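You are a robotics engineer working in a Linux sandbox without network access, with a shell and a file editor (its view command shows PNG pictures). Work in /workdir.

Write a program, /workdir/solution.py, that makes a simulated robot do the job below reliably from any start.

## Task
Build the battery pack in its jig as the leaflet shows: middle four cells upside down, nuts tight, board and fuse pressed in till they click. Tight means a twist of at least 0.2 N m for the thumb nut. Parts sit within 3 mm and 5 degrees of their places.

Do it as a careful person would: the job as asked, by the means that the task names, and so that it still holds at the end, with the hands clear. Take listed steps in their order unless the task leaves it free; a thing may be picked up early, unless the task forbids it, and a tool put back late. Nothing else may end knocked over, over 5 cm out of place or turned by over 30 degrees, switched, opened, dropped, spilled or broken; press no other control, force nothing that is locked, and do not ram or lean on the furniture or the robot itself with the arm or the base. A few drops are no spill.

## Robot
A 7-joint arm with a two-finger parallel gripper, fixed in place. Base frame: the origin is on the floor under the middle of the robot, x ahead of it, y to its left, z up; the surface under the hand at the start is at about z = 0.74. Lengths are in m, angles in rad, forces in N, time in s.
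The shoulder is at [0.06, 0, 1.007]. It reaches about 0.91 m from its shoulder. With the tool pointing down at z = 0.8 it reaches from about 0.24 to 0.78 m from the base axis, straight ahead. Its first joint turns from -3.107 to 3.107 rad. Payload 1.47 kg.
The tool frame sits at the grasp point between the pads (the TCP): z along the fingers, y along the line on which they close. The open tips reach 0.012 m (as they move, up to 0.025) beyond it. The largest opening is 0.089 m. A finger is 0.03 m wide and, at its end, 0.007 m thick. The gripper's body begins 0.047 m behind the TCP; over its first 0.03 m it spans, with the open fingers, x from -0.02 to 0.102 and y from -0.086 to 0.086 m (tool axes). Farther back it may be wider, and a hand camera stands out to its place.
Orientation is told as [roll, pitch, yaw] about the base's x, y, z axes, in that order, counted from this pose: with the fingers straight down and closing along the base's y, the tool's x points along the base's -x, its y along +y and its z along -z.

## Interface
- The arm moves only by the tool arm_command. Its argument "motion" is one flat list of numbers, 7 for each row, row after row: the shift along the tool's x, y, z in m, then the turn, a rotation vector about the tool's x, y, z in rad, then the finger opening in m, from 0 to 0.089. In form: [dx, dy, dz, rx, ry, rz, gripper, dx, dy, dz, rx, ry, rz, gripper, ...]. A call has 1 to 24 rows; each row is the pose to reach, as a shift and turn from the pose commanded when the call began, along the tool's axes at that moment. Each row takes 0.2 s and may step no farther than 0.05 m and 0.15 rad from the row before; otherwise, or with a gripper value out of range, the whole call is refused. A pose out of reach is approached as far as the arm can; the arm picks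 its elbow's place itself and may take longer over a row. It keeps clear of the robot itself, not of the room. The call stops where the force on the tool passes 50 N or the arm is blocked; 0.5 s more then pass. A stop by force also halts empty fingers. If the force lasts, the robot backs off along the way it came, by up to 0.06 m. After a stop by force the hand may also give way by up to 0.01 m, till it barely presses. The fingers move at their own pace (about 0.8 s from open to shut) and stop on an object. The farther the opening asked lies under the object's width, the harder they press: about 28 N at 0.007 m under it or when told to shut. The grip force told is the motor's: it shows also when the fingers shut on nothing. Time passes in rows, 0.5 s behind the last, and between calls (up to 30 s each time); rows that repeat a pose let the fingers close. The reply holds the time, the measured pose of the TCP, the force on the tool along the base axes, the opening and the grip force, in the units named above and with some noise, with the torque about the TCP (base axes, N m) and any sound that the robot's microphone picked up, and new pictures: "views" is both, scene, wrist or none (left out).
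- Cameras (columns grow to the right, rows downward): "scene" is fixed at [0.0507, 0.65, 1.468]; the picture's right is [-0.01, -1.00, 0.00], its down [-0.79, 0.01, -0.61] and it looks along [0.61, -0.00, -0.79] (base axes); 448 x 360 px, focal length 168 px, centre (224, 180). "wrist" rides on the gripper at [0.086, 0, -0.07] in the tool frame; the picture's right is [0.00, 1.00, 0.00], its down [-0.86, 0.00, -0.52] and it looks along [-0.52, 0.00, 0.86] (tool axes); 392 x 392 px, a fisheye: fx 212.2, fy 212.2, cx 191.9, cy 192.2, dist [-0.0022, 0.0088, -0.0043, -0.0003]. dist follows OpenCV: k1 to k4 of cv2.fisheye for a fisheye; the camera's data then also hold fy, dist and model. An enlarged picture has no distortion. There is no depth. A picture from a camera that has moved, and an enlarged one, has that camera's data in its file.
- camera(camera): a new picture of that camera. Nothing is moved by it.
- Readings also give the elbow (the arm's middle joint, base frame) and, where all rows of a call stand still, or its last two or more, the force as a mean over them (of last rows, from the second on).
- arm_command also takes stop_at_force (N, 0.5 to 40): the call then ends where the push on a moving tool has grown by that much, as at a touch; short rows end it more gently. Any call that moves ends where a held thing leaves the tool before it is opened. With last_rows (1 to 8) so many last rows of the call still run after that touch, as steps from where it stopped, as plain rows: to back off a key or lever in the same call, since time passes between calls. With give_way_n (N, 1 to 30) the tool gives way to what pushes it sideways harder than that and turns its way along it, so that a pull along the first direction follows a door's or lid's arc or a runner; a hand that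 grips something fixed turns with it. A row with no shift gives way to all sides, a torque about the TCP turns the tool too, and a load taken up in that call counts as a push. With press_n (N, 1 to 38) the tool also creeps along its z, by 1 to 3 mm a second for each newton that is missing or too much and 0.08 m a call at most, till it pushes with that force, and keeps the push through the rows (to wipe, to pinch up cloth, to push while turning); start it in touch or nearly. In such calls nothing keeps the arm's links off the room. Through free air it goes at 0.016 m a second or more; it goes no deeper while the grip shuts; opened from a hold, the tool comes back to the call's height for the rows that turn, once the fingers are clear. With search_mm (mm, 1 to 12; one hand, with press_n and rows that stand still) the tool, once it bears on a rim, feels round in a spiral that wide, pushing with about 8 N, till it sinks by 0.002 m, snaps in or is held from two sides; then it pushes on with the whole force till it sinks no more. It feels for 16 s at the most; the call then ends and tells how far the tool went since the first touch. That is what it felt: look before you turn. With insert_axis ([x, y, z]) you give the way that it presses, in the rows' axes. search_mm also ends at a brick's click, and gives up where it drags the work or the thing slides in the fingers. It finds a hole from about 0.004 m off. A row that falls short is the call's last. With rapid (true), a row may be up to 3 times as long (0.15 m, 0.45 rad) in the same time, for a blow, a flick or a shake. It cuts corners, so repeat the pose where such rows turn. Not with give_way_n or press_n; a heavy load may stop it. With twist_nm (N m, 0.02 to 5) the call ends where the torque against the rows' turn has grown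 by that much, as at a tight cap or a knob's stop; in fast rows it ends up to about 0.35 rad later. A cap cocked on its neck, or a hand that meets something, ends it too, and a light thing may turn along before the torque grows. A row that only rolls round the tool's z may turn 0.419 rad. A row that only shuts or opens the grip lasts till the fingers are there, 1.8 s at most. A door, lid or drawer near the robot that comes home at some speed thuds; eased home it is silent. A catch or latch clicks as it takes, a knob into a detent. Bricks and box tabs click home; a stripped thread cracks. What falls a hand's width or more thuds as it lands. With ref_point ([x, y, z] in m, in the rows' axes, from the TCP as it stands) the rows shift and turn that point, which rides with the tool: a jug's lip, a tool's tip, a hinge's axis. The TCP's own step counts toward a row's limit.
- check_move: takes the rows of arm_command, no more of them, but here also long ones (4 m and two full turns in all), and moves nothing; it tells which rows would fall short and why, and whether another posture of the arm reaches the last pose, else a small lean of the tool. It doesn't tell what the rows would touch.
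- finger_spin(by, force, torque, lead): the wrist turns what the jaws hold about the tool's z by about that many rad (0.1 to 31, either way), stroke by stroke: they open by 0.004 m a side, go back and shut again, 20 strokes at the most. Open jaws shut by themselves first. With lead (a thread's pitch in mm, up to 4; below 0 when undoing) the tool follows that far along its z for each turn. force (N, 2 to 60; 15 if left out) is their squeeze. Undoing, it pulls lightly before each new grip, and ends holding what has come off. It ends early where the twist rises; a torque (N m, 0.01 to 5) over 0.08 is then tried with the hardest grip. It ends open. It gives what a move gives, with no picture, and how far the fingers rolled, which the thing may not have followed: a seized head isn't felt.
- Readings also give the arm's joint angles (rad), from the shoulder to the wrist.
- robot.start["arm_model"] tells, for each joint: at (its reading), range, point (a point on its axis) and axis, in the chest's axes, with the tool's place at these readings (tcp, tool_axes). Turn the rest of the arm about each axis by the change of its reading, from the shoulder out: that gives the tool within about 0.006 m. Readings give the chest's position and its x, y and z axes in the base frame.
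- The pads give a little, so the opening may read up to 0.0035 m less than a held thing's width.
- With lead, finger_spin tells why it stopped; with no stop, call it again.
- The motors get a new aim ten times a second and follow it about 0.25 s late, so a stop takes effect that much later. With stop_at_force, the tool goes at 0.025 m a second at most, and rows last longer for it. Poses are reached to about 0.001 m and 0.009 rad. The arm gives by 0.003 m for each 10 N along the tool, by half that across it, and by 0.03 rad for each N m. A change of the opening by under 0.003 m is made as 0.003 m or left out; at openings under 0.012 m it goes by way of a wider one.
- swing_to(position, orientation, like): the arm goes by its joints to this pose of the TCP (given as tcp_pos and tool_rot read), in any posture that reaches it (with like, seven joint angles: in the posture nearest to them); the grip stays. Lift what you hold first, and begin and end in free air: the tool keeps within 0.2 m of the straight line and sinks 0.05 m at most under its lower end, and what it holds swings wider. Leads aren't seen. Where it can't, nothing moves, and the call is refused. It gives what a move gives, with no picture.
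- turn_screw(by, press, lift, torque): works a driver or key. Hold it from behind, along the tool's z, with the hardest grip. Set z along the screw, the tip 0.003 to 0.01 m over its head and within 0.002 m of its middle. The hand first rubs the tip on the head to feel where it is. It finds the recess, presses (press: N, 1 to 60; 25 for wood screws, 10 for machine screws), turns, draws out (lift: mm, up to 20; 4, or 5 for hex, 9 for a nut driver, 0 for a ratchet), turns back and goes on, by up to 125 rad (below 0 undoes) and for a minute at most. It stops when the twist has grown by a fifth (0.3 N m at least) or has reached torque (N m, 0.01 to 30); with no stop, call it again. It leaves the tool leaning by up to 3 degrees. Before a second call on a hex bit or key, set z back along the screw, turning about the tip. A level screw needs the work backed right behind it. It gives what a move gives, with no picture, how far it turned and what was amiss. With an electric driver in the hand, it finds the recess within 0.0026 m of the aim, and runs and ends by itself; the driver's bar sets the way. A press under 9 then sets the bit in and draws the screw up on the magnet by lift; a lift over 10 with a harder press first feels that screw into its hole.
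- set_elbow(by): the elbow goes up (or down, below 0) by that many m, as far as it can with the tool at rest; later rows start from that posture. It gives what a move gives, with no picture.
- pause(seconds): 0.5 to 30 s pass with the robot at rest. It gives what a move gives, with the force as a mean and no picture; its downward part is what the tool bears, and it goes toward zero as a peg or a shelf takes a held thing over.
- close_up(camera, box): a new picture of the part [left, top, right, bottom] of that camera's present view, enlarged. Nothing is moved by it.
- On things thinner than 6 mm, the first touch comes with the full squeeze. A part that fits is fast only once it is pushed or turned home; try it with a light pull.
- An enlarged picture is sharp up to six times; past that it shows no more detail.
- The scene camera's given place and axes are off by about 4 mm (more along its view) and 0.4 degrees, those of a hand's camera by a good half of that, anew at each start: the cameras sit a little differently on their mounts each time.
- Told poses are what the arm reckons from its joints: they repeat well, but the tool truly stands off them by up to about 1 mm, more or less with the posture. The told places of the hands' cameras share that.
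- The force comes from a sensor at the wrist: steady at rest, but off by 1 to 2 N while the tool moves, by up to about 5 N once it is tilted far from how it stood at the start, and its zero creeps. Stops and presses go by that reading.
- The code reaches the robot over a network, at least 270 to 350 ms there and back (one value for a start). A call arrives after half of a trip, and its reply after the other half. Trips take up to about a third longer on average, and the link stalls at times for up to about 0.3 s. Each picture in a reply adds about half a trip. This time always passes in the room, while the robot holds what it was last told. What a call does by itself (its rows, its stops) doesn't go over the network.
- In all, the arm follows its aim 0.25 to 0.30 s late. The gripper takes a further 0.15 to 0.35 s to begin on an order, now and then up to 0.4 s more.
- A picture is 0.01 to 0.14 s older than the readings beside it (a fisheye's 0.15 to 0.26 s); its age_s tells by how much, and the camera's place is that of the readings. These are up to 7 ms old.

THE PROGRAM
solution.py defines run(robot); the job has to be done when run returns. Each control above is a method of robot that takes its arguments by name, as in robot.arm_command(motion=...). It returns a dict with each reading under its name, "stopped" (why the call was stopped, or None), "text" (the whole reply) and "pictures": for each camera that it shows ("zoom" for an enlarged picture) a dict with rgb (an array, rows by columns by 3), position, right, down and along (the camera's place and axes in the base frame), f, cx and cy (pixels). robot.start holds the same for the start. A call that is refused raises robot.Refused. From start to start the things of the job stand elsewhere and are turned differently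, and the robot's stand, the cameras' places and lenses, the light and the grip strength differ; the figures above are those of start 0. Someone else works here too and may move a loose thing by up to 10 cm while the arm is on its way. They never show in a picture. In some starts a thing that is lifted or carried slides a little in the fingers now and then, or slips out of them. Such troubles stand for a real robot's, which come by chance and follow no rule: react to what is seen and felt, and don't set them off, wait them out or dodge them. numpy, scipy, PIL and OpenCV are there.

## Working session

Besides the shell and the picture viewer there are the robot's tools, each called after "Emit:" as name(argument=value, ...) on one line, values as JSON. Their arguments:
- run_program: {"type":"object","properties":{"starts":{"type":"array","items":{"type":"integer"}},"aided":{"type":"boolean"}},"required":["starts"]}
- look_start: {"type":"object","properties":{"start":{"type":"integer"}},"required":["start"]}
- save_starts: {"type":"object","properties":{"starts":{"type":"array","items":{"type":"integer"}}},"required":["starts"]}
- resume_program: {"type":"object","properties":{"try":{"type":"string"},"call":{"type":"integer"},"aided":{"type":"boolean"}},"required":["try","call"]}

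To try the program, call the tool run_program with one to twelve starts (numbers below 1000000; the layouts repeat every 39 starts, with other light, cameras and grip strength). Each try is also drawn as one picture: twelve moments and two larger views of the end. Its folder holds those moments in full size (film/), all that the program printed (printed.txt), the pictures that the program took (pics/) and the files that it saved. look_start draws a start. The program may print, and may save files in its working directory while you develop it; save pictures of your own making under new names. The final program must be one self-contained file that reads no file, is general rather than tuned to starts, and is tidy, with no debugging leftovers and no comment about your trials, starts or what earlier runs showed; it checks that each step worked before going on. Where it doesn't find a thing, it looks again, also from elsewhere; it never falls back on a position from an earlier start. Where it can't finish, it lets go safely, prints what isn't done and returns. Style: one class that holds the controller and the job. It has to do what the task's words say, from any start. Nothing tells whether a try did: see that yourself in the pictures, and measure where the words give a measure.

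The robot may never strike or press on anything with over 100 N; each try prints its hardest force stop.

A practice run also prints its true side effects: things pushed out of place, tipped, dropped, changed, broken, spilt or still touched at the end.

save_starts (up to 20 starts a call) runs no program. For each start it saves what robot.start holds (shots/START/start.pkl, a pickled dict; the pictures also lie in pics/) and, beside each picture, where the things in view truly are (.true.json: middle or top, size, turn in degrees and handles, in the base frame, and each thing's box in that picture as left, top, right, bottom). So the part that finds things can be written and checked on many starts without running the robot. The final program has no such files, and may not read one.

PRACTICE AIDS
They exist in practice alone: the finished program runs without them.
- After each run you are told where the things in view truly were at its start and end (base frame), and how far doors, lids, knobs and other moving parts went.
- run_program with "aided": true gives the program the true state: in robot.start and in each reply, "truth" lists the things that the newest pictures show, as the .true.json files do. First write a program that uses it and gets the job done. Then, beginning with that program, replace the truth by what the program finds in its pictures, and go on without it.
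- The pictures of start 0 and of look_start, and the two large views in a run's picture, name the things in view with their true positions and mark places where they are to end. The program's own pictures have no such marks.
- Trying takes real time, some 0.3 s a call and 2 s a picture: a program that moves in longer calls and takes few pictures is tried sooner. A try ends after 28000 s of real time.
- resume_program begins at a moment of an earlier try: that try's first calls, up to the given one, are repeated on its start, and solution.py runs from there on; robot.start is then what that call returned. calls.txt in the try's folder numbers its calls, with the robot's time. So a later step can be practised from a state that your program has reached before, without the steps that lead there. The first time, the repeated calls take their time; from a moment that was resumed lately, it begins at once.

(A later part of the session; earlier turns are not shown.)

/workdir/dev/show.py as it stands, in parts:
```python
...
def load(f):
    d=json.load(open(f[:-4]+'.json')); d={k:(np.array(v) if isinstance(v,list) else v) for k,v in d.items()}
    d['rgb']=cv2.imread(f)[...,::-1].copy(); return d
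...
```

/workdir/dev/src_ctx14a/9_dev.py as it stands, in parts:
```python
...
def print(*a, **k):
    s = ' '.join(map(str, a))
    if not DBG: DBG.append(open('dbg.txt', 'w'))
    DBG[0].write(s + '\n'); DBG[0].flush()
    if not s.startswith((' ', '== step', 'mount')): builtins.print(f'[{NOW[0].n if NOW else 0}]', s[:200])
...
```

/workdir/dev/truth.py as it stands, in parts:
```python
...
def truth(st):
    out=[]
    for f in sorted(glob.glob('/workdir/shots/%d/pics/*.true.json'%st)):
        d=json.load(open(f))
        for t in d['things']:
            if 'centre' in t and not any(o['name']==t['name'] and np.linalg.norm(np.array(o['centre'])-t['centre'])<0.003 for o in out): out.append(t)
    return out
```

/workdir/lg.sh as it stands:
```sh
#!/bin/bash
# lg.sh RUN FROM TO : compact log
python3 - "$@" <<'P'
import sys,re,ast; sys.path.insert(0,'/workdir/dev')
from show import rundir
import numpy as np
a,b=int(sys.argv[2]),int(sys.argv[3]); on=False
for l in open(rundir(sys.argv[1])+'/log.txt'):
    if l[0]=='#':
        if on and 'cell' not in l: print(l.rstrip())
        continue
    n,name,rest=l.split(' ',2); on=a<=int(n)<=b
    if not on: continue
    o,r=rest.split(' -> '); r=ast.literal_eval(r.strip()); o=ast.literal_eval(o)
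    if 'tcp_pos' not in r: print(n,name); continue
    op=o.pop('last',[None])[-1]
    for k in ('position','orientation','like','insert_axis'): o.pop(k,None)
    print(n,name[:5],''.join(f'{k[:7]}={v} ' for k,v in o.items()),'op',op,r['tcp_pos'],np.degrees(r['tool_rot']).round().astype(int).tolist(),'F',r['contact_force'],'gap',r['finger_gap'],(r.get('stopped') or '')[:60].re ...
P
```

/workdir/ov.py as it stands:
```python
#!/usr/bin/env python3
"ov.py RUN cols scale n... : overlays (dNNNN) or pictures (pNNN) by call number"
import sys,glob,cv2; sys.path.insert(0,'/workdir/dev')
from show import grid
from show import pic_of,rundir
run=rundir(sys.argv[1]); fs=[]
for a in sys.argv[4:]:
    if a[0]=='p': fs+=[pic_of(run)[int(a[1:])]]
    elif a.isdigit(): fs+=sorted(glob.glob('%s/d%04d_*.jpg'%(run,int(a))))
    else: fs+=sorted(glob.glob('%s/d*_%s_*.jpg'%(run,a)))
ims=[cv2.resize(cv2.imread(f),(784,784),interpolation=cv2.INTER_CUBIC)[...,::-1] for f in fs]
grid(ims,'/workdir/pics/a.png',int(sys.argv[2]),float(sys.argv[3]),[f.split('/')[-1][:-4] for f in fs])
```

Emit:
run_program(starts=[24,63,102,141,5,6], aided=true)

```text
start 24: the program ran to its end; ended at 725 s after 394 calls; force stops 0; side effects: none; picture: runs/059_start24/film.png
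truly, at the start (base frame, m): round cell middle [0.11, 0.615, 0.779], turned -124.0 degrees; round cell middle [0.135, 0.581, 0.779], turned -77.0 degrees; round cell middle [0.16, 0.547, 0.779], turned -30.0 degrees; round cell middle [0.185, 0.514, 0.779], turned -123.0 degrees; round cell middle [0.144, 0.64, 0.779], turned -76.0 degrees; round cell middle [0.169, 0.606, 0.779], turned -29.0 degrees; round cell middle [0.194, 0.572, 0.779], turned -122.0 degrees; round cell middle [0.219, 0.539, 0.779], turned -75.0 degrees; round cell middle [0.178, 0.665, 0.779], turned -28.0 degrees; round cell middle [0.203, 0.631, 0.779], turned -121.0 degrees; round cell middle [0.228, 0.597, 0.779], turned -74.0 degrees; round cell middle [0.228, 0.421, 0.775], turned -68.0 degrees; upper cell holder middle [0.486, 0.06, 0.747], turned 129.0 degrees; long copper strip middle [0.296, 0.273, 0.75], turned -55.0 degrees; short copper strip middle [0.35, 0.163, 0.75], turned 109.0 degrees; clamp lid middle [0.557, 0.17, 0.76], turned -45.0 degrees
truly, at the end (base frame, m): round cell middle [0.11, 0.615, 0.779], turned -124.0 degrees; round cell middle [0.135, 0.581, 0.779], turned -77.0 degrees; round cell middle [0.16, 0.547, 0.779], turned -30.0 degrees; round cell middle [0.185, 0.514, 0.779], turned -123.0 degrees; round cell middle [0.144, 0.64, 0.779], turned -76.0 degrees; round cell middle [0.169, 0.606, 0.779], turned -29.0 degrees; round cell middle [0.194, 0.572, 0.779], turned -122.0 degrees; round cell middle [0.219, 0.539, 0.779], turned -75.0 degrees; round cell middle [0.178, 0.665, 0.779], turned -28.0 degrees; round cell middle [0.203, 0.631, 0.779], turned -121.0 degrees; round cell middle [0.228, 0.597, 0.779], turned -74.0 degrees; round cell middle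 [0.228, 0.421, 0.775], turned -68.0 degrees; upper cell holder middle [0.395, 0.382, 0.819], turned -45.0 degrees; long copper strip middle [0.296, 0.273, 0.75], turned -55.0 degrees; short copper strip middle [0.35, 0.163, 0.75], turned 109.0 degrees; clamp lid middle [0.557, 0.17, 0.76], turned -45.0 degrees
[97] upper+fuse: there is no room to take the fuse
[175] upper+fuse: the fuse slipped out of the fingers
[218] upper+fuse: no upper cell holder is to be seen
[260] upper+fuse: no upper cell holder is to be seen
[302] upper+fuse: no upper cell holder is to be seen
[344] upper+fuse: no upper cell holder is to be seen
[386] upper+fuse: no upper cell holder is to be seen
[394] == end call 394 t 724.0 cpu 121

start 63: the program ran to its end; ended at 1034 s after 579 calls; force stops 0; side effects: none; picture: runs/059_start63/film.png
truly, at the start (base frame, m): round cell middle [0.11, 0.615, 0.779], turned -124.0 degrees; round cell middle [0.135, 0.581, 0.779], turned -77.0 degrees; round cell middle [0.16, 0.547, 0.779], turned -30.0 degrees; round cell middle [0.185, 0.514, 0.779], turned -123.0 degrees; round cell middle [0.144, 0.64, 0.779], turned -76.0 degrees; round cell middle [0.169, 0.606, 0.779], turned -29.0 degrees; round cell middle [0.194, 0.572, 0.779], turned -122.0 degrees; round cell middle [0.219, 0.539, 0.779], turned -75.0 degrees; round cell middle [0.178, 0.665, 0.779], turned -28.0 degrees; round cell middle [0.203, 0.631, 0.779], turned -121.0 degrees; round cell middle [0.228, 0.597, 0.779], turned -74.0 degrees; round cell middle [0.228, 0.421, 0.775], turned -68.0 degrees; upper cell holder middle [0.486, 0.06, 0.747], turned 129.0 degrees; long copper strip middle [0.296, 0.273, 0.75], turned -55.0 degrees; short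 copper strip middle [0.35, 0.163, 0.75], turned 109.0 degrees; clamp lid middle [0.557, 0.17, 0.76], turned -45.0 degrees
truly, at the end (base frame, m): round cell middle [0.11, 0.615, 0.779], turned -124.0 degrees; round cell middle [0.135, 0.581, 0.779], turned -77.0 degrees; round cell middle [0.16, 0.547, 0.779], turned -30.0 degrees; round cell middle [0.185, 0.514, 0.779], turned -123.0 degrees; round cell middle [0.144, 0.64, 0.779], turned -76.0 degrees; round cell middle [0.169, 0.606, 0.779], turned -29.0 degrees; round cell middle [0.194, 0.572, 0.779], turned -122.0 degrees; round cell middle [0.219, 0.539, 0.779], turned -75.0 degrees; round cell middle [0.178, 0.665, 0.779], turned -28.0 degrees; round cell middle [0.203, 0.631, 0.779], turned -121.0 degrees; round cell middle [0.228, 0.597, 0.779], turned -74.0 degrees; round cell middle [0.228, 0.421, 0.775], turned -68.0 degrees; upper cell holder middle [0.346, 0.411, 0.781], turned -43.0 degrees; long copper strip middle [0.296, 0.273, 0.75], turned -55.0 degrees; short copper strip middle [0.35, 0.163, 0.75], turned 109.0 degrees; clamp lid middle [0.557, 0.17, 0.76], turned -45.0 degrees
[97] upper+fuse: there is no room to take the fuse
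[360] upper+fuse: the fuse doesn't come to lie flat
[403] upper+fuse: no upper cell holder is to be seen
[445] upper+fuse: no upper cell holder is to be seen
[487] upper+fuse: no upper cell holder is to be seen
[529] upper+fuse: no upper cell holder is to be seen
[571] upper+fuse: no upper cell holder is to be seen
[579] == end call 579 t 1033.2 cpu 166

start 102: the program ran to its end; ended at 401 s after 217 calls; force stops 0; side effects: cp fuse is still touched; picture: runs/059_start102/film.png
truly, at the start (base frame, m): round cell middle [0.11, 0.615, 0.779], turned -124.0 degrees; round cell middle [0.135, 0.581, 0.779], turned -77.0 degrees; round cell middle [0.16, 0.547, 0.779], turned -30.0 degrees; round cell middle [0.185, 0.514, 0.779], turned -123.0 degrees; round cell middle [0.144, 0.64, 0.779], turned -76.0 degrees; round cell middle [0.169, 0.606, 0.779], turned -29.0 degrees; round cell middle [0.194, 0.572, 0.779], turned -122.0 degrees; round cell middle [0.219, 0.539, 0.779], turned -75.0 degrees; round cell middle [0.178, 0.665, 0.779], turned -28.0 degrees; round cell middle [0.203, 0.631, 0.779], turned -121.0 degrees; round cell middle [0.228, 0.597, 0.779], turned -74.0 degrees; round cell middle [0.228, 0.421, 0.775], turned -68.0 degrees; upper cell holder middle [0.486, 0.06, 0.747], turned 129.0 degrees; long copper strip middle [0.296, 0.273, 0.75], turned -55.0 degrees; short copper strip middle [0.35, 0.163, 0.75], turned 109.0 degrees; clamp lid middle [0.557, 0.17, 0.76], turned -45.0 degrees
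truly, at the end (base frame, m): round cell middle [0.11, 0.615, 0.779], turned -124.0 degrees; round cell middle [0.135, 0.581, 0.779], turned -77.0 degrees; round cell middle [0.16, 0.547, 0.779], turned -30.0 degrees; round cell middle [0.185, 0.514, 0.779], turned -123.0 degrees; round cell middle [0.144, 0.64, 0.779], turned -76.0 degrees; round cell middle [0.169, 0.606, 0.779], turned -29.0 degrees; round cell middle [0.194, 0.572, 0.779], turned -122.0 degrees; round cell middle [0.219, 0.539, 0.779], turned -75.0 degrees; round cell middle [0.178, 0.665, 0.779], turned -28.0 degrees; round cell middle [0.203, 0.631, 0.779], turned -121.0 degrees; round cell middle [0.228, 0.597, 0.779], turned -74.0 degrees; round cell middle [0.228, 0.421, 0.775], turned -68.0 degrees; upper cell holder middle [0.396, 0.381, 0.819], turned -45.0 degrees; long copper strip middle [0.296, 0.273, 0.75], turned -55.0 degrees; short copper strip middle [0.35, 0.163, 0.75], turned 109.0 degrees; clamp lid middle [0.557, 0.17, 0.76], turned -45.0 degrees
[97] upper+fuse: there is no room to take the fuse
[217] fuse in hand True
[217] == end call 217 t 400.6 cpu 37

start 141: the program ran to its end; ended at 765 s after 414 calls; force stops 0; side effects: cp fuse on the floor; picture: runs/059_start141/film.png
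truly, at the start (base frame, m): round cell middle [0.11, 0.615, 0.779], turned -124.0 degrees; round cell middle [0.135, 0.581, 0.779], turned -77.0 degrees; round cell middle [0.16, 0.547, 0.779], turned -30.0 degrees; round cell middle [0.185, 0.514, 0.779], turned -123.0 degrees; round cell middle [0.144, 0.64, 0.779], turned -76.0 degrees; round cell middle [0.169, 0.606, 0.779], turned -29.0 degrees; round cell middle [0.194, 0.572, 0.779], turned -122.0 degrees; round cell middle [0.219, 0.539, 0.779], turned -75.0 degrees; round cell middle [0.178, 0.665, 0.779], turned -28.0 degrees; round cell middle [0.203, 0.631, 0.779], turned -121.0 degrees; round cell middle [0.228, 0.597, 0.779], turned -74.0 degrees; round cell middle [0.228, 0.421, 0.775], turned -68.0 degrees; upper cell holder middle [0.486, 0.06, 0.747], turned 129.0 degrees; long copper strip middle [0.296, 0.273, 0.75], turned -55.0 degrees; short copper strip middle [0.35, 0.163, 0.75], turned 109.0 degrees; clamp lid middle [0.557, 0.17, 0.76], turned -45.0 degrees
truly, at the end (base frame, m): round cell middle [0.11, 0.615, 0.779], turned -124.0 degrees; round cell middle [0.135, 0.581, 0.779], turned -77.0 degrees; round cell middle [0.16, 0.547, 0.779], turned -30.0 degrees; round cell middle [0.185, 0.514, 0.779], turned -123.0 degrees; round cell middle [0.144, 0.64, 0.779], turned -76.0 degrees; round cell middle [0.169, 0.606, 0.779], turned -29.0 degrees; round cell middle [0.194, 0.572, 0.779], turned -122.0 degrees; round cell middle [0.219, 0.539, 0.779], turned -75.0 degrees; round cell middle [0.178, 0.665, 0.779], turned -28.0 degrees; round cell middle [0.203, 0.631, 0.779], turned -121.0 degrees; round cell middle [0.228, 0.597, 0.779], turned -74.0 degrees; round cell middle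 [0.228, 0.421, 0.775], turned -68.0 degrees; upper cell holder middle [0.396, 0.382, 0.819], turned -45.0 degrees; long copper strip middle [0.296, 0.273, 0.75], turned -55.0 degrees; short copper strip middle [0.35, 0.163, 0.75], turned 109.0 degrees; clamp lid middle [0.557, 0.17, 0.76], turned -45.0 degrees
[97] upper+fuse: there is no room to take the fuse
[190] upper+fuse: no fuse is to be seen
[238] upper+fuse: no upper cell holder is to be seen
[280] upper+fuse: no upper cell holder is to be seen
[322] upper+fuse: no upper cell holder is to be seen
[364] upper+fuse: no upper cell holder is to be seen
[406] upper+fuse: no upper cell holder is to be seen
[414] == end call 414 t 764.4 cpu 141

start 5: the program ran to its end; ended at 192 s after 109 calls; force stops 0; side effects: cp fuse is still touched; picture: runs/059_start5/film.png
truly, at the start (base frame, m): round cell middle [0.078, 0.565, 0.779], turned -94.0 degrees; round cell middle [0.116, 0.548, 0.779], turned -47.0 degrees; round cell middle [0.154, 0.531, 0.779], turned 0.0 degrees; round cell middle [0.193, 0.513, 0.779], turned -93.0 degrees; round cell middle [0.095, 0.604, 0.779], turned -46.0 degrees; round cell middle [0.133, 0.586, 0.779], turned 1.0 degrees; round cell middle [0.171, 0.569, 0.779], turned -92.0 degrees; round cell middle [0.21, 0.552, 0.779], turned -45.0 degrees; round cell middle [0.112, 0.642, 0.779], turned 2.0 degrees; round cell middle [0.15, 0.625, 0.779], turned -91.0 degrees; round cell middle [0.189, 0.607, 0.779], turned -44.0 degrees; round cell middle [0.227, 0.59, 0.779], turned 3.0 degrees; upper cell holder middle [0.481, 0.03, 0.747], turned -46.0 degrees; long copper strip middle [0.255, 0.303, 0.75], turned 75.0 degrees; short copper strip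 middle [0.362, 0.267, 0.75], turned 152.0 degrees; clamp lid middle [0.586, 0.104, 0.76], turned -41.0 degrees
truly, at the end (base frame, m): round cell middle [0.078, 0.565, 0.779], turned -94.0 degrees; round cell middle [0.116, 0.548, 0.779], turned -47.0 degrees; round cell middle [0.154, 0.531, 0.779], turned 0.0 degrees; round cell middle [0.193, 0.513, 0.779], turned -93.0 degrees; round cell middle [0.095, 0.604, 0.779], turned -46.0 degrees; round cell middle [0.133, 0.586, 0.779], turned 1.0 degrees; round cell middle [0.171, 0.569, 0.779], turned -92.0 degrees; round cell middle [0.21, 0.552, 0.779], turned -45.0 degrees; round cell middle [0.112, 0.642, 0.779], turned 2.0 degrees; round cell middle [0.15, 0.625, 0.779], turned -91.0 degrees; round cell middle [0.189, 0.607, 0.779], turned -44.0 degrees; round cell middle [0.227, 0.59, 0.779], turned 3.0 degrees; upper cell holder middle [0.396, 0.382, 0.819], turned -45.0 degrees; long copper strip middle [0.255, 0.303, 0.75], turned 75.0 degrees; short copper strip middle [0.362, 0.267, 0.75], turned 152.0 degrees; clamp lid middle [0.586, 0.104, 0.76], turned -41.0 degrees
[109] fuse in hand True
[109] == end call 109 t 191.7 cpu 14

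start 6: the program ran to its end; ended at 339 s after 193 calls; force stops 0; side effects: cp fuse is still touched; picture: runs/059_start6/film.png
truly, at the start (base frame, m): round cell middle [0.119, 0.524, 0.779], turned -106.0 degrees; round cell middle [0.153, 0.499, 0.779], turned -59.0 degrees; round cell middle [0.187, 0.475, 0.779], turned -12.0 degrees; round cell middle [0.299, 0.297, 0.775], turned -50.0 degrees; round cell middle [0.144, 0.558, 0.779], turned -58.0 degrees; round cell middle [0.178, 0.533, 0.779], turned -11.0 degrees; round cell middle [0.212, 0.509, 0.779], turned -104.0 degrees; round cell middle [0.246, 0.484, 0.779], turned -57.0 degrees; round cell middle [0.169, 0.592, 0.779], turned -10.0 degrees; round cell middle [0.203, 0.567, 0.779], turned -103.0 degrees; round cell middle [0.237, 0.543, 0.779], turned -56.0 degrees; round cell middle [0.336, 0.476, 0.775], turned -104.0 degrees; upper cell holder middle [0.602, -0.046, 0.747], turned -49.0 degrees; long copper strip middle [0.507, 0.379, 0.75], turned 130.0 degrees; short copper strip middle [0.381, 0.169, 0.75], turned -12.0 degrees; clamp lid middle [0.588, 0.116, 0.76], turned -57.0 degrees
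truly, at the end (base frame, m): round cell middle [0.119, 0.524, 0.779], turned -106.0 degrees; round cell middle [0.153, 0.499, 0.779], turned -59.0 degrees; round cell middle [0.187, 0.475, 0.779], turned -12.0 degrees; round cell middle [0.299, 0.297, 0.775], turned -50.0 degrees; round cell middle [0.144, 0.558, 0.779], turned -58.0 degrees; round cell middle [0.178, 0.533, 0.779], turned -11.0 degrees; round cell middle [0.212, 0.509, 0.779], turned -104.0 degrees; round cell middle [0.246, 0.484, 0.779], turned -57.0 degrees; round cell middle [0.169, 0.592, 0.779], turned -10.0 degrees; round cell middle [0.203, 0.567, 0.779], turned -103.0 degrees; round cell middle [0.237, 0.543, 0.779], turned -56.0 degrees; round cell middle [0.336, 0.476, 0.775], turned -104.0 degrees; upper cell holder middle [0.431, 0.347, 0.819], turned -45.0 degrees; long copper strip middle [0.452, 0.484, 0.75], turned 135.0 degrees; short copper strip middle [0.381, 0.169, 0.75], turned -12.0 degrees; clamp lid middle [0.588, 0.116, 0.76], turned -57.0 degrees
[193] fuse in hand True
[193] == end call 193 t 338.6 cpu 24
```

```bash
cd /workdir; for s in 24 63 102 141; do echo "=== $s"; ./lg.sh 59.$s 72 100 | grep -v "pause\|close_up\|camera" | cut -c1-130 | sed -n '7,22p'; python3 - <<EOF
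import pickle
f=open('runs/059_start$s/truth.pkl','rb'); last=None
while True:
    try: n,t=pickle.load(f)
    except EOFError: break
    t=t['things'] if isinstance(t,dict) else t
    for x in t:
        if x['name']=='flat fuse':
            c=[round(v,3) for v in x['centre']]
            if last is None or max(abs(a-b) for a,b in zip(c,last))>0.002: print('   fuse',n,c,x.get('tilt')); last=c
EOF
done
```

```text
=== 24
80 arm_c rows=1  op 0.044 [0.4829, 0.0647, 0.7672] [0, 50, 129] F [0.2, -0.2, 2.0] gap 0.0559  
81 arm_c rows=4  op 0.044 [0.4827, 0.0647, 0.7917] [0, 50, 129] F [0.3, -0.4, -0.1] gap 0.0559  
82 arm_c rows=4  op 0.044 [0.4825, 0.0648, 0.9034] [0, 50, 129] F [0.4, -0.4, -0.4] gap 0.0559  
83 swing  op None [0.5633, 0.0098, 0.9966] [7, -19, -172] F [-0.4, 0.0, -1.4] gap 0.0559  thud
84 swing  op None [0.6445, -0.0441, 0.9035] [0, 50, -90] F [0.8, 0.5, -1.8] gap 0.0559  
85 arm_c rows=1  op 0.044 [0.644, -0.0439, 0.8806] [0, 50, -90] F [0.4, 0.4, -1.7] gap 0.0559  
86 arm_c rows=18  op 0.044 [0.6445, -0.0445, 0.8804] [0, -70, -90] F [-0.4, -1.0, -0.7] gap 0.0559  
87 arm_c rows=18  op 0.044 [0.6444, -0.0443, 0.8805] [0, 50, -90] F [0.6, 0.5, -1.7] gap 0.0559  
88 arm_c rows=1  op 0.044 [0.6441, -0.0434, 0.903] [0, 50, -90] F [0.4, 0.8, -1.8] gap 0.0559  
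89 swing  op None [0.0385, 0.5106, 0.9022] [0, 50, -60] F [0.2, 0.6, -2.3] gap 0.0559  
90 arm_c rows=3  op 0.044 [0.0396, 0.5112, 0.8274] [0, 50, -60] F [0.2, 0.2, -2.3] gap 0.0559  
94 arm_c rows=2  op 0.044 [0.0397, 0.5102, 0.7974] [0, 50, -60] F [0.1, 0.3, -2.2] gap 0.0559  
95 arm_c stop_at=3 rows=17  op 0.044 [0.0392, 0.5107, 0.7674] [0, 50, -60] F [0.1, 0.2, -0.8] gap 0.0559 STOP 17: changed by as mu
96 arm_c rows=1  op 0.066 [0.0391, 0.5108, 0.7674] [0, 50, -60] F [0.0, 0.4, -1.2] gap 0.066  
97 arm_c rows=2  op 0.066 [0.039, 0.5107, 0.7875] [0, 50, -60] F [0.2, 0.4, -1.5] gap 0.066  
98 arm_c rows=4  op 0.066 [0.0389, 0.5106, 0.8989] [0, 50, -60] F [0.1, 0.5, -1.6] gap 0.066  
=== 63
80 arm_c rows=1  op 0.044 [0.4817, 0.0648, 0.7664] [0, 50, 129] F [-1.1, -0.4, 0.9] gap 0.056  
81 arm_c rows=4  op 0.044 [0.4815, 0.0648, 0.7914] [0, 50, 129] F [-0.8, -0.6, -1.1] gap 0.056  
82 arm_c rows=4  op 0.044 [0.4814, 0.0651, 0.9017] [0, 50, 129] F [-0.3, -0.7, -0.8] gap 0.056  
83 swing  op None [0.5633, 0.0105, 0.9966] [9, -19, -173] F [-0.1, -0.2, -0.5] gap 0.056  thud, thud, thud
84 swing  op None [0.6445, -0.0441, 0.9014] [0, 50, -90] F [1.3, 3.0, -1.4] gap 0.056  
85 arm_c rows=1  op 0.044 [0.644, -0.044, 0.8798] [0, 50, -90] F [1.3, 2.7, -1.4] gap 0.056  
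86 arm_c rows=18  op 0.044 [0.6443, -0.0437, 0.8806] [0, -70, -90] F [-1.3, -1.0, -1.2] gap 0.056  
87 arm_c rows=18  op 0.044 [0.6446, -0.0433, 0.8795] [0, 50, -90] F [1.2, 3.4, -1.9] gap 0.056  
88 arm_c rows=1  op 0.044 [0.6436, -0.0442, 0.9012] [0, 50, -90] F [1.4, 3.0, -1.4] gap 0.056  
89 swing  op None [0.0384, 0.5109, 0.9008] [0, 50, -60] F [0.5, 2.8, -1.5] gap 0.056  
90 arm_c rows=3  op 0.044 [0.0393, 0.5111, 0.8261] [0, 50, -60] F [1.2, 2.8, -1.4] gap 0.056  
94 arm_c rows=2  op 0.044 [0.0391, 0.5108, 0.7958] [0, 50, -60] F [0.6, 2.9, -1.0] gap 0.056  
95 arm_c stop_at=3 rows=17  op 0.044 [0.0391, 0.5109, 0.7659] [0, 50, -60] F [0.7, 2.3, -0.5] gap 0.056 STOP 17: changed by as muc
96 arm_c rows=1  op 0.066 [0.0391, 0.5109, 0.7659] [0, 50, -60] F [0.6, 2.5, -0.6] gap 0.066  
97 arm_c rows=2  op 0.066 [0.0393, 0.5105, 0.7861] [0, 50, -60] F [0.5, 3.0, -0.9] gap 0.066  
98 arm_c rows=4  op 0.066 [0.0387, 0.5113, 0.8998] [0, 50, -60] F [1.0, 2.7, -0.3] gap 0.066  
=== 102
80 arm_c rows=1  op 0.044 [0.4816, 0.0645, 0.7667] [0, 50, 129] F [-0.3, 0.1, 0.1] gap 0.0559  
81 arm_c rows=4  op 0.044 [0.481, 0.0644, 0.7916] [0, 50, 129] F [0.1, 0.0, -0.7] gap 0.0559  
82 arm_c rows=4  op 0.044 [0.481, 0.0647, 0.9018] [0, 50, 129] F [0.2, -0.3, -1.2] gap 0.0559  
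83 swing  op None [0.5625, 0.0106, 0.9967] [7, -19, -172] F [-0.3, -0.1, -0.4] gap 0.0559  thud
84 swing  op None [0.6435, -0.0442, 0.9019] [0, 50, -90] F [0.2, 0.1, -0.9] gap 0.0559  
85 arm_c rows=1  op 0.044 [0.6435, -0.0446, 0.8806] [0, 50, -90] F [-0.5, 0.1, -0.1] gap 0.0559  
86 arm_c rows=18  op 0.044 [0.6438, -0.0435, 0.8803] [0, -70, -90] F [-0.3, 0.3, -0.5] gap 0.0559  
87 arm_c rows=18  op 0.044 [0.6439, -0.0437, 0.8799] [0, 50, -90] F [-0.1, 0.1, -0.6] gap 0.0559  
88 arm_c rows=1  op 0.044 [0.6437, -0.0438, 0.9018] [0, 50, -90] F [-0.8, 0.3, -0.8] gap 0.0559  
89 swing  op None [0.0382, 0.5114, 0.902] [0, 50, -59] F [-0.5, 0.5, -0.6] gap 0.0559  
90 arm_c rows=3  op 0.044 [0.0395, 0.5113, 0.8265] [0, 50, -60] F [-0.6, 0.1, -0.1] gap 0.0559  
94 arm_c rows=2  op 0.044 [0.0393, 0.5107, 0.7965] [0, 50, -60] F [0.1, -0.3, -0.5] gap 0.0559  
95 arm_c stop_at=3 rows=17  op 0.044 [0.0386, 0.5107, 0.7665] [0, 50, -60] F [-0.3, 0.1, 0.2] gap 0.0559 STOP 17: changed by as mu
96 arm_c rows=1  op 0.066 [0.0385, 0.5107, 0.7665] [0, 50, -60] F [-0.5, 0.4, 0.5] gap 0.0661  
97 arm_c rows=2  op 0.066 [0.0387, 0.5101, 0.7869] [0, 50, -60] F [-0.4, 0.2, 0.4] gap 0.0661  
98 arm_c rows=4  op 0.066 [0.0387, 0.5108, 0.8985] [0, 50, -60] F [-0.3, 0.4, 0.2] gap 0.0661  
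=== 141
80 arm_c rows=1  op 0.044 [0.4821, 0.065, 0.7665] [0, 50, 129] F [-0.7, -0.3, 0.3] gap 0.0559  
81 arm_c rows=4  op 0.044 [0.4824, 0.0649, 0.7917] [0, 50, 129] F [-0.2, -0.3, -1.2] gap 0.0559  
82 arm_c rows=4  op 0.044 [0.4817, 0.0641, 0.9008] [0, 50, 129] F [-0.4, -0.3, -1.3] gap 0.0559  
83 swing  op None [0.5629, 0.0097, 0.9965] [7, -19, -172] F [-0.3, 0.0, -0.9] gap 0.0559  thud, thud, thud, thud
84 swing  op None [0.6448, -0.044, 0.9016] [0, 50, -90] F [-0.1, 0.2, -0.9] gap 0.0559  
85 arm_c rows=1  op 0.044 [0.644, -0.0438, 0.8802] [0, 50, -90] F [0.1, 0.2, -1.0] gap 0.0559  
86 arm_c rows=18  op 0.044 [0.6449, -0.0442, 0.8805] [1, -70, -91] F [-0.1, -0.5, -1.1] gap 0.0559  
87 arm_c rows=18  op 0.044 [0.6442, -0.0443, 0.8802] [0, 50, -90] F [0.1, 0.2, -0.8] gap 0.0559  
88 arm_c rows=1  op 0.044 [0.6435, -0.044, 0.9003] [0, 50, -90] F [0.2, 0.0, -1.2] gap 0.0559  
89 swing  op None [0.039, 0.5105, 0.9014] [0, 50, -60] F [0.0, 0.2, -0.9] gap 0.0559  
90 arm_c rows=3  op 0.044 [0.04, 0.5109, 0.8259] [0, 50, -60] F [0.2, 0.4, -0.8] gap 0.0559  
94 arm_c rows=2  op 0.044 [0.0398, 0.5106, 0.7956] [0, 50, -60] F [0.1, 0.1, -0.9] gap 0.0559  
95 arm_c stop_at=3 rows=17  op 0.044 [0.0394, 0.511, 0.7664] [0, 50, -60] F [0.2, -0.2, 0.0] gap 0.0559 STOP 17: changed by as muc
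96 arm_c rows=1  op 0.066 [0.039, 0.5106, 0.7665] [0, 50, -60] F [-0.2, 0.1, -0.2] gap 0.066  
97 arm_c rows=2  op 0.066 [0.0397, 0.5099, 0.7866] [0, 50, -60] F [0.2, 0.2, -0.2] gap 0.066  
98 arm_c rows=4  op 0.066 [0.0394, 0.5101, 0.8992] [0, 50, -60] F [-0.1, 0.0, 0.0] gap 0.066  
```

```bash
cd /workdir && cut -c1-210 runs/059_start63/dbg.txt | head -50; echo; cut -c1-210 runs/059_start141/dbg.txt | head -14
```

```text
== step 0 finding the jig and the parts call 0 t 0 cpu 1
mount [ 0.81  2.48  4.37  5.81 -0.74  1.42] own [0.18 0.16 0.16 0.13 0.09 0.11]
  [21] jig jig share 0.89 change [-1.2 -1.7  0.5] [0.  0.  0.2] at [0.3961 0.3817 0.791 ]
== step 13 upper+fuse call 53 t 93.8 cpu 18
   tumbled 71 [[-0.088, 0.583, -0.808, 0.53], [-0.07, -0.812, -0.579, 0.018], [-0.994, 0.005, 0.112, 0.753]] 0.0002410161596213858
  [83] swing_to [0.5633, 0.0105, 0.9966] F [-0.1, -0.2, -0.5] gap 0.056 {'heard': 'thud, thud, thud'}
upper+fuse: there is no room to take the fuse
  [120] hold upper cell holder share 0.41 change [-0.1  0.  -0. ] [-0. -0. -0.] at [0.3965 0.3818 0.8577]
   insert upper cell holder drop 0.0 probe 0 0 short 0.0271
   insert upper cell holder drop 0.0 probe 1.4 0 short 0.0232
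   insert upper cell holder drop 0.0 probe -1.4 0 short 0.0228
   insert upper cell holder drop 0.0 probe 0 1.4 short 0.0224
   insert upper cell holder drop 0.0 probe 0 -1.4 short 0.0213
   insert upper cell holder drop 0.0 probe 2.8 0 short 0.0208
   insert upper cell holder drop 0.0 probe -2.8 0 short 0.0205
   insert upper cell holder drop 0.0 probe 2 2 short 0.0184
   insert upper cell holder drop 0.0 probe -2 -2 short 0.0002
  [198] sits upper cell holder share 0.29 change [0. 0. 0.] [0. 0. 0.] at [0.3961 0.3817 0.8195]
   tumbled 212 [[1.0, 0.0, 0.0, 0.534], [0.0, 1.0, 0.0, 0.02], [0.0, 0.0, 1.0, 0.751]] inf
   tumbled 225 [[1.0, 0.0, 0.0, 0.534], [0.0, 1.0, 0.0, 0.02], [0.0, 0.0, 1.0, 0.751]] inf
   tumbled 273 [[1.0, 0.0, 0.0, 0.351], [0.0, 1.0, 0.0, -0.144], [0.0, 0.0, 1.0, 0.749]] inf
   tumbled 286 [[1.0, 0.0, 0.0, 0.351], [0.0, 1.0, 0.0, -0.144], [0.0, 0.0, 1.0, 0.749]] inf
   tumbled 312 [[1.0, 0.0, 0.0, 0.351], [0.0, 1.0, 0.0, -0.144], [0.0, 0.0, 1.0, 0.749]] inf
   tumbled 360 [[1.0, 0.0, 0.0, 0.351], [0.0, 1.0, 0.0, -0.143], [0.0, 0.0, 1.0, 0.749]] inf
upper+fuse: the fuse doesn't come to lie flat
upper+fuse: no upper cell holder is to be seen
upper+fuse: no upper cell holder is to be seen
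upper+fuse: no upper cell holder is to be seen
upper+fuse: no upper cell holder is to be seen
upper+fuse: no upper cell holder is to be seen
== end call 579 t 1033.2 cpu 166
   cells 12

== step 0 finding the jig and the parts call 0 t 0 cpu 1
mount [-0.49 -0.7   3.28  0.31 -2.11 -2.37] own [0.16 0.18 0.17 0.11 0.15 0.04]
  [21] jig jig share 0.88 change [-1.9  0.7  0.9] [ 0.  -0.   0.2] at [0.3958 0.382  0.7914]
== step 13 upper+fuse call 53 t 89.7 cpu 18
   tumbled 71 [[0.12, 0.588, 0.8, 0.529], [0.135, -0.808, 0.574, 0.019], [0.984, 0.039, -0.176, 0.753]] 0.000239952080707843
  [83] swing_to [0.5629, 0.0097, 0.9965] F [-0.3, 0.0, -0.9] gap 0.0559 {'heard': 'thud, thud, thud, thud'}
upper+fuse: there is no room to take the fuse
   insert upper cell holder drop 0.0 probe 0 0 short -0.0005
  [128] sits upper cell holder share 0.96 change [-0.3  0.1  0.1] [-0.  -0.  -0.1] at [0.3955 0.3821 0.82  ] | vs upper cell h [-0.5  0.1  1. ] tilt 0
   tumbled 142 [[1.0, 0.0, 0.0, 0.533], [0.0, 1.0, 0.0, 0.021], [0.0, 0.0, 1.0, 0.751]] inf
   tumbled 155 [[1.0, 0.0, 0.0, 0.533], [0.0, 1.0, 0.0, 0.021], [0.0, 0.0, 1.0, 0.751]] inf
upper+fuse: no fuse is to be seen
   perched 198 fuse 0.51 [0.291 0.442 0.756] [ 0.92 -0.25 -0.29]
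   perched 204 fuse 0.73 [0.393 0.399 0.773] [-0.88  0.38 -0.29]
```

```bash
cd /workdir && ./lg.sh 59.63 98 128 | grep -v "pause" | cut -c1-140; grep "upper" runs/059_start63/fits.txt | cut -c1-200; ./ov.py 59.63 3 0.6 measure hold sits
```

```text
98 arm_c rows=4  op 0.066 [0.0387, 0.5113, 0.8998] [0, 50, -60] F [1.0, 2.7, -0.3] gap 0.066  
99 arm_c rows=1  op 0.089 [0.0386, 0.5113, 0.8995] [0, 50, -60] F [0.9, 2.7, -0.9] gap 0.0888  
100 camera
101 swing  op None [0.038, 0.5131, 0.8905] [0, 15, -60] F [0.5, 0.9, -0.1] gap 0.0888  
102 arm_c rows=1  op 0.089 [0.0378, 0.513, 0.8676] [0, 15, -60] F [0.6, 1.0, -0.1] gap 0.0888  
103 camera
105 close_up
106 arm_c rows=1  op 0.089 [0.0376, 0.5127, 0.8904] [0, 15, -60] F [0.5, 0.7, -0.4] gap 0.0888  
107 swing  op None [0.0372, 0.516, 0.887] [0, 0, 120] F [0.3, 0.4, -0.2] gap 0.0888  
108 arm_c rows=3  op 0.089 [0.0372, 0.5159, 0.8232] [0, 0, 120] F [0.3, 0.3, -0.2] gap 0.0888  
109 camera
111 close_up
112 arm_c rows=5  op 0.069 [0.0362, 0.5166, 0.7934] [0, 0, 120] F [0.3, -0.1, 0.0] gap 0.0688  
113 arm_c stop_at=6 rows=11  op 0.069 [0.0362, 0.5168, 0.7634] [0, 0, 120] F [0.4, 0.4, 0.2] gap 0.0688  
114 arm_c rows=1  op 0.044 [0.0362, 0.5169, 0.7639] [0, 0, 120] F [0.2, 0.3, 1.1] gap 0.0564  
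115 arm_c rows=4  op 0.044 [0.0364, 0.5165, 0.789] [0, 0, 120] F [0.3, 0.1, -0.4] gap 0.056  
116 arm_c rows=4  op 0.044 [0.036, 0.5166, 0.8983] [0, 0, 120] F [0.3, 0.3, -1.0] gap 0.056  
117 swing  op None [0.3952, 0.3818, 0.8986] [0, 0, 135] F [0.5, 0.2, -0.8] gap 0.056  
118 arm_c rows=1  op 0.044 [0.3964, 0.3821, 0.8744] [0, 0, 135] F [0.4, 0.3, -1.0] gap 0.056  
120 close_up
121 arm_c rows=6  op 0.044 [0.3966, 0.3822, 0.872] [0, 0, 135] F [0.3, 0.1, -0.6] gap 0.056  
122 arm_c rows=6  op 0.044 [0.3962, 0.3819, 0.8723] [0, 0, 135] F [0.4, 0.0, -0.2] gap 0.056  
123 arm_c stop_at=5 rows=12  op 0.044 [0.3958, 0.3822, 0.8632] [0, 0, 135] F [0.4, -0.3, -0.7] gap 0.056 STOP 6: changed by as much a 
124 arm_c rows=1  op 0.044 [0.3963, 0.3814, 0.8621] [0, -1, 135] F [0.6, -0.4, 2.4] gap 0.056  
125 arm_c rows=1  op 0.044 [0.3965, 0.3815, 0.8617] [0, -1, 135] F [0.2, -0.9, 3.4] gap 0.056  
126 arm_c rows=1  op 0.044 [0.3967, 0.3816, 0.8609] [0, -1, 135] F [-0.2, -0.8, 4.6] gap 0.056  
127 arm_c rows=1  op 0.044 [0.3966, 0.3816, 0.8605] [0, -1, 135] F [0.1, -0.5, 4.6] gap 0.056  
128 arm_c rows=1  op 0.044 [0.3967, 0.3818, 0.8596] [0, -1, 135] F [0.0, -0.6, 5.2] gap 0.056  
  [58] measure upper cell holder share 0.95 change [1.3 0.3 0. ] [0. 0. 1.] at [0.4855 0.0605 0.747 ] | vs upper cell h [-0.5  0.5  0. ] tilt 0
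  [77] measure upper cell holder share 0.99 change [ 0.2 -0.3  0. ] [-0. -0. -0.] at [0.4858 0.0602 0.7471] | vs upper cell h [-0.2  0.2  0.1] tilt 0
  [93] hold upper cell holder share 0.91 change [ 0.1  0.  -0. ] [-0.   0.1 -0. ] at [0.0367 0.516  0.8067] | vs upper cell h [ 0.7 -1.  -0.3] tilt 0
  [105] measure upper cell holder share 1.00 change [0.5 0.1 0. ] [-0.  -0.   0.2] at [0.0365 0.5161 0.747 ] | vs upper cell h [ 0.5 -0.9  0. ] tilt 0
  [111] measure upper cell holder share 0.99 change [-0.5  0.   0.1] [0. 0. 0.] at [0.036  0.5162 0.7471] | vs upper cell h [-0.  -0.8  0.1] tilt 0
  [120] hold upper cell holder share 0.41 change [-0.1  0.  -0. ] [-0. -0. -0.] at [0.3965 0.3818 0.8577]
  [198] sits upper cell holder share 0.29 change [0. 0. 0.] [0. 0. 0.] at [0.3961 0.3817 0.8195]
```

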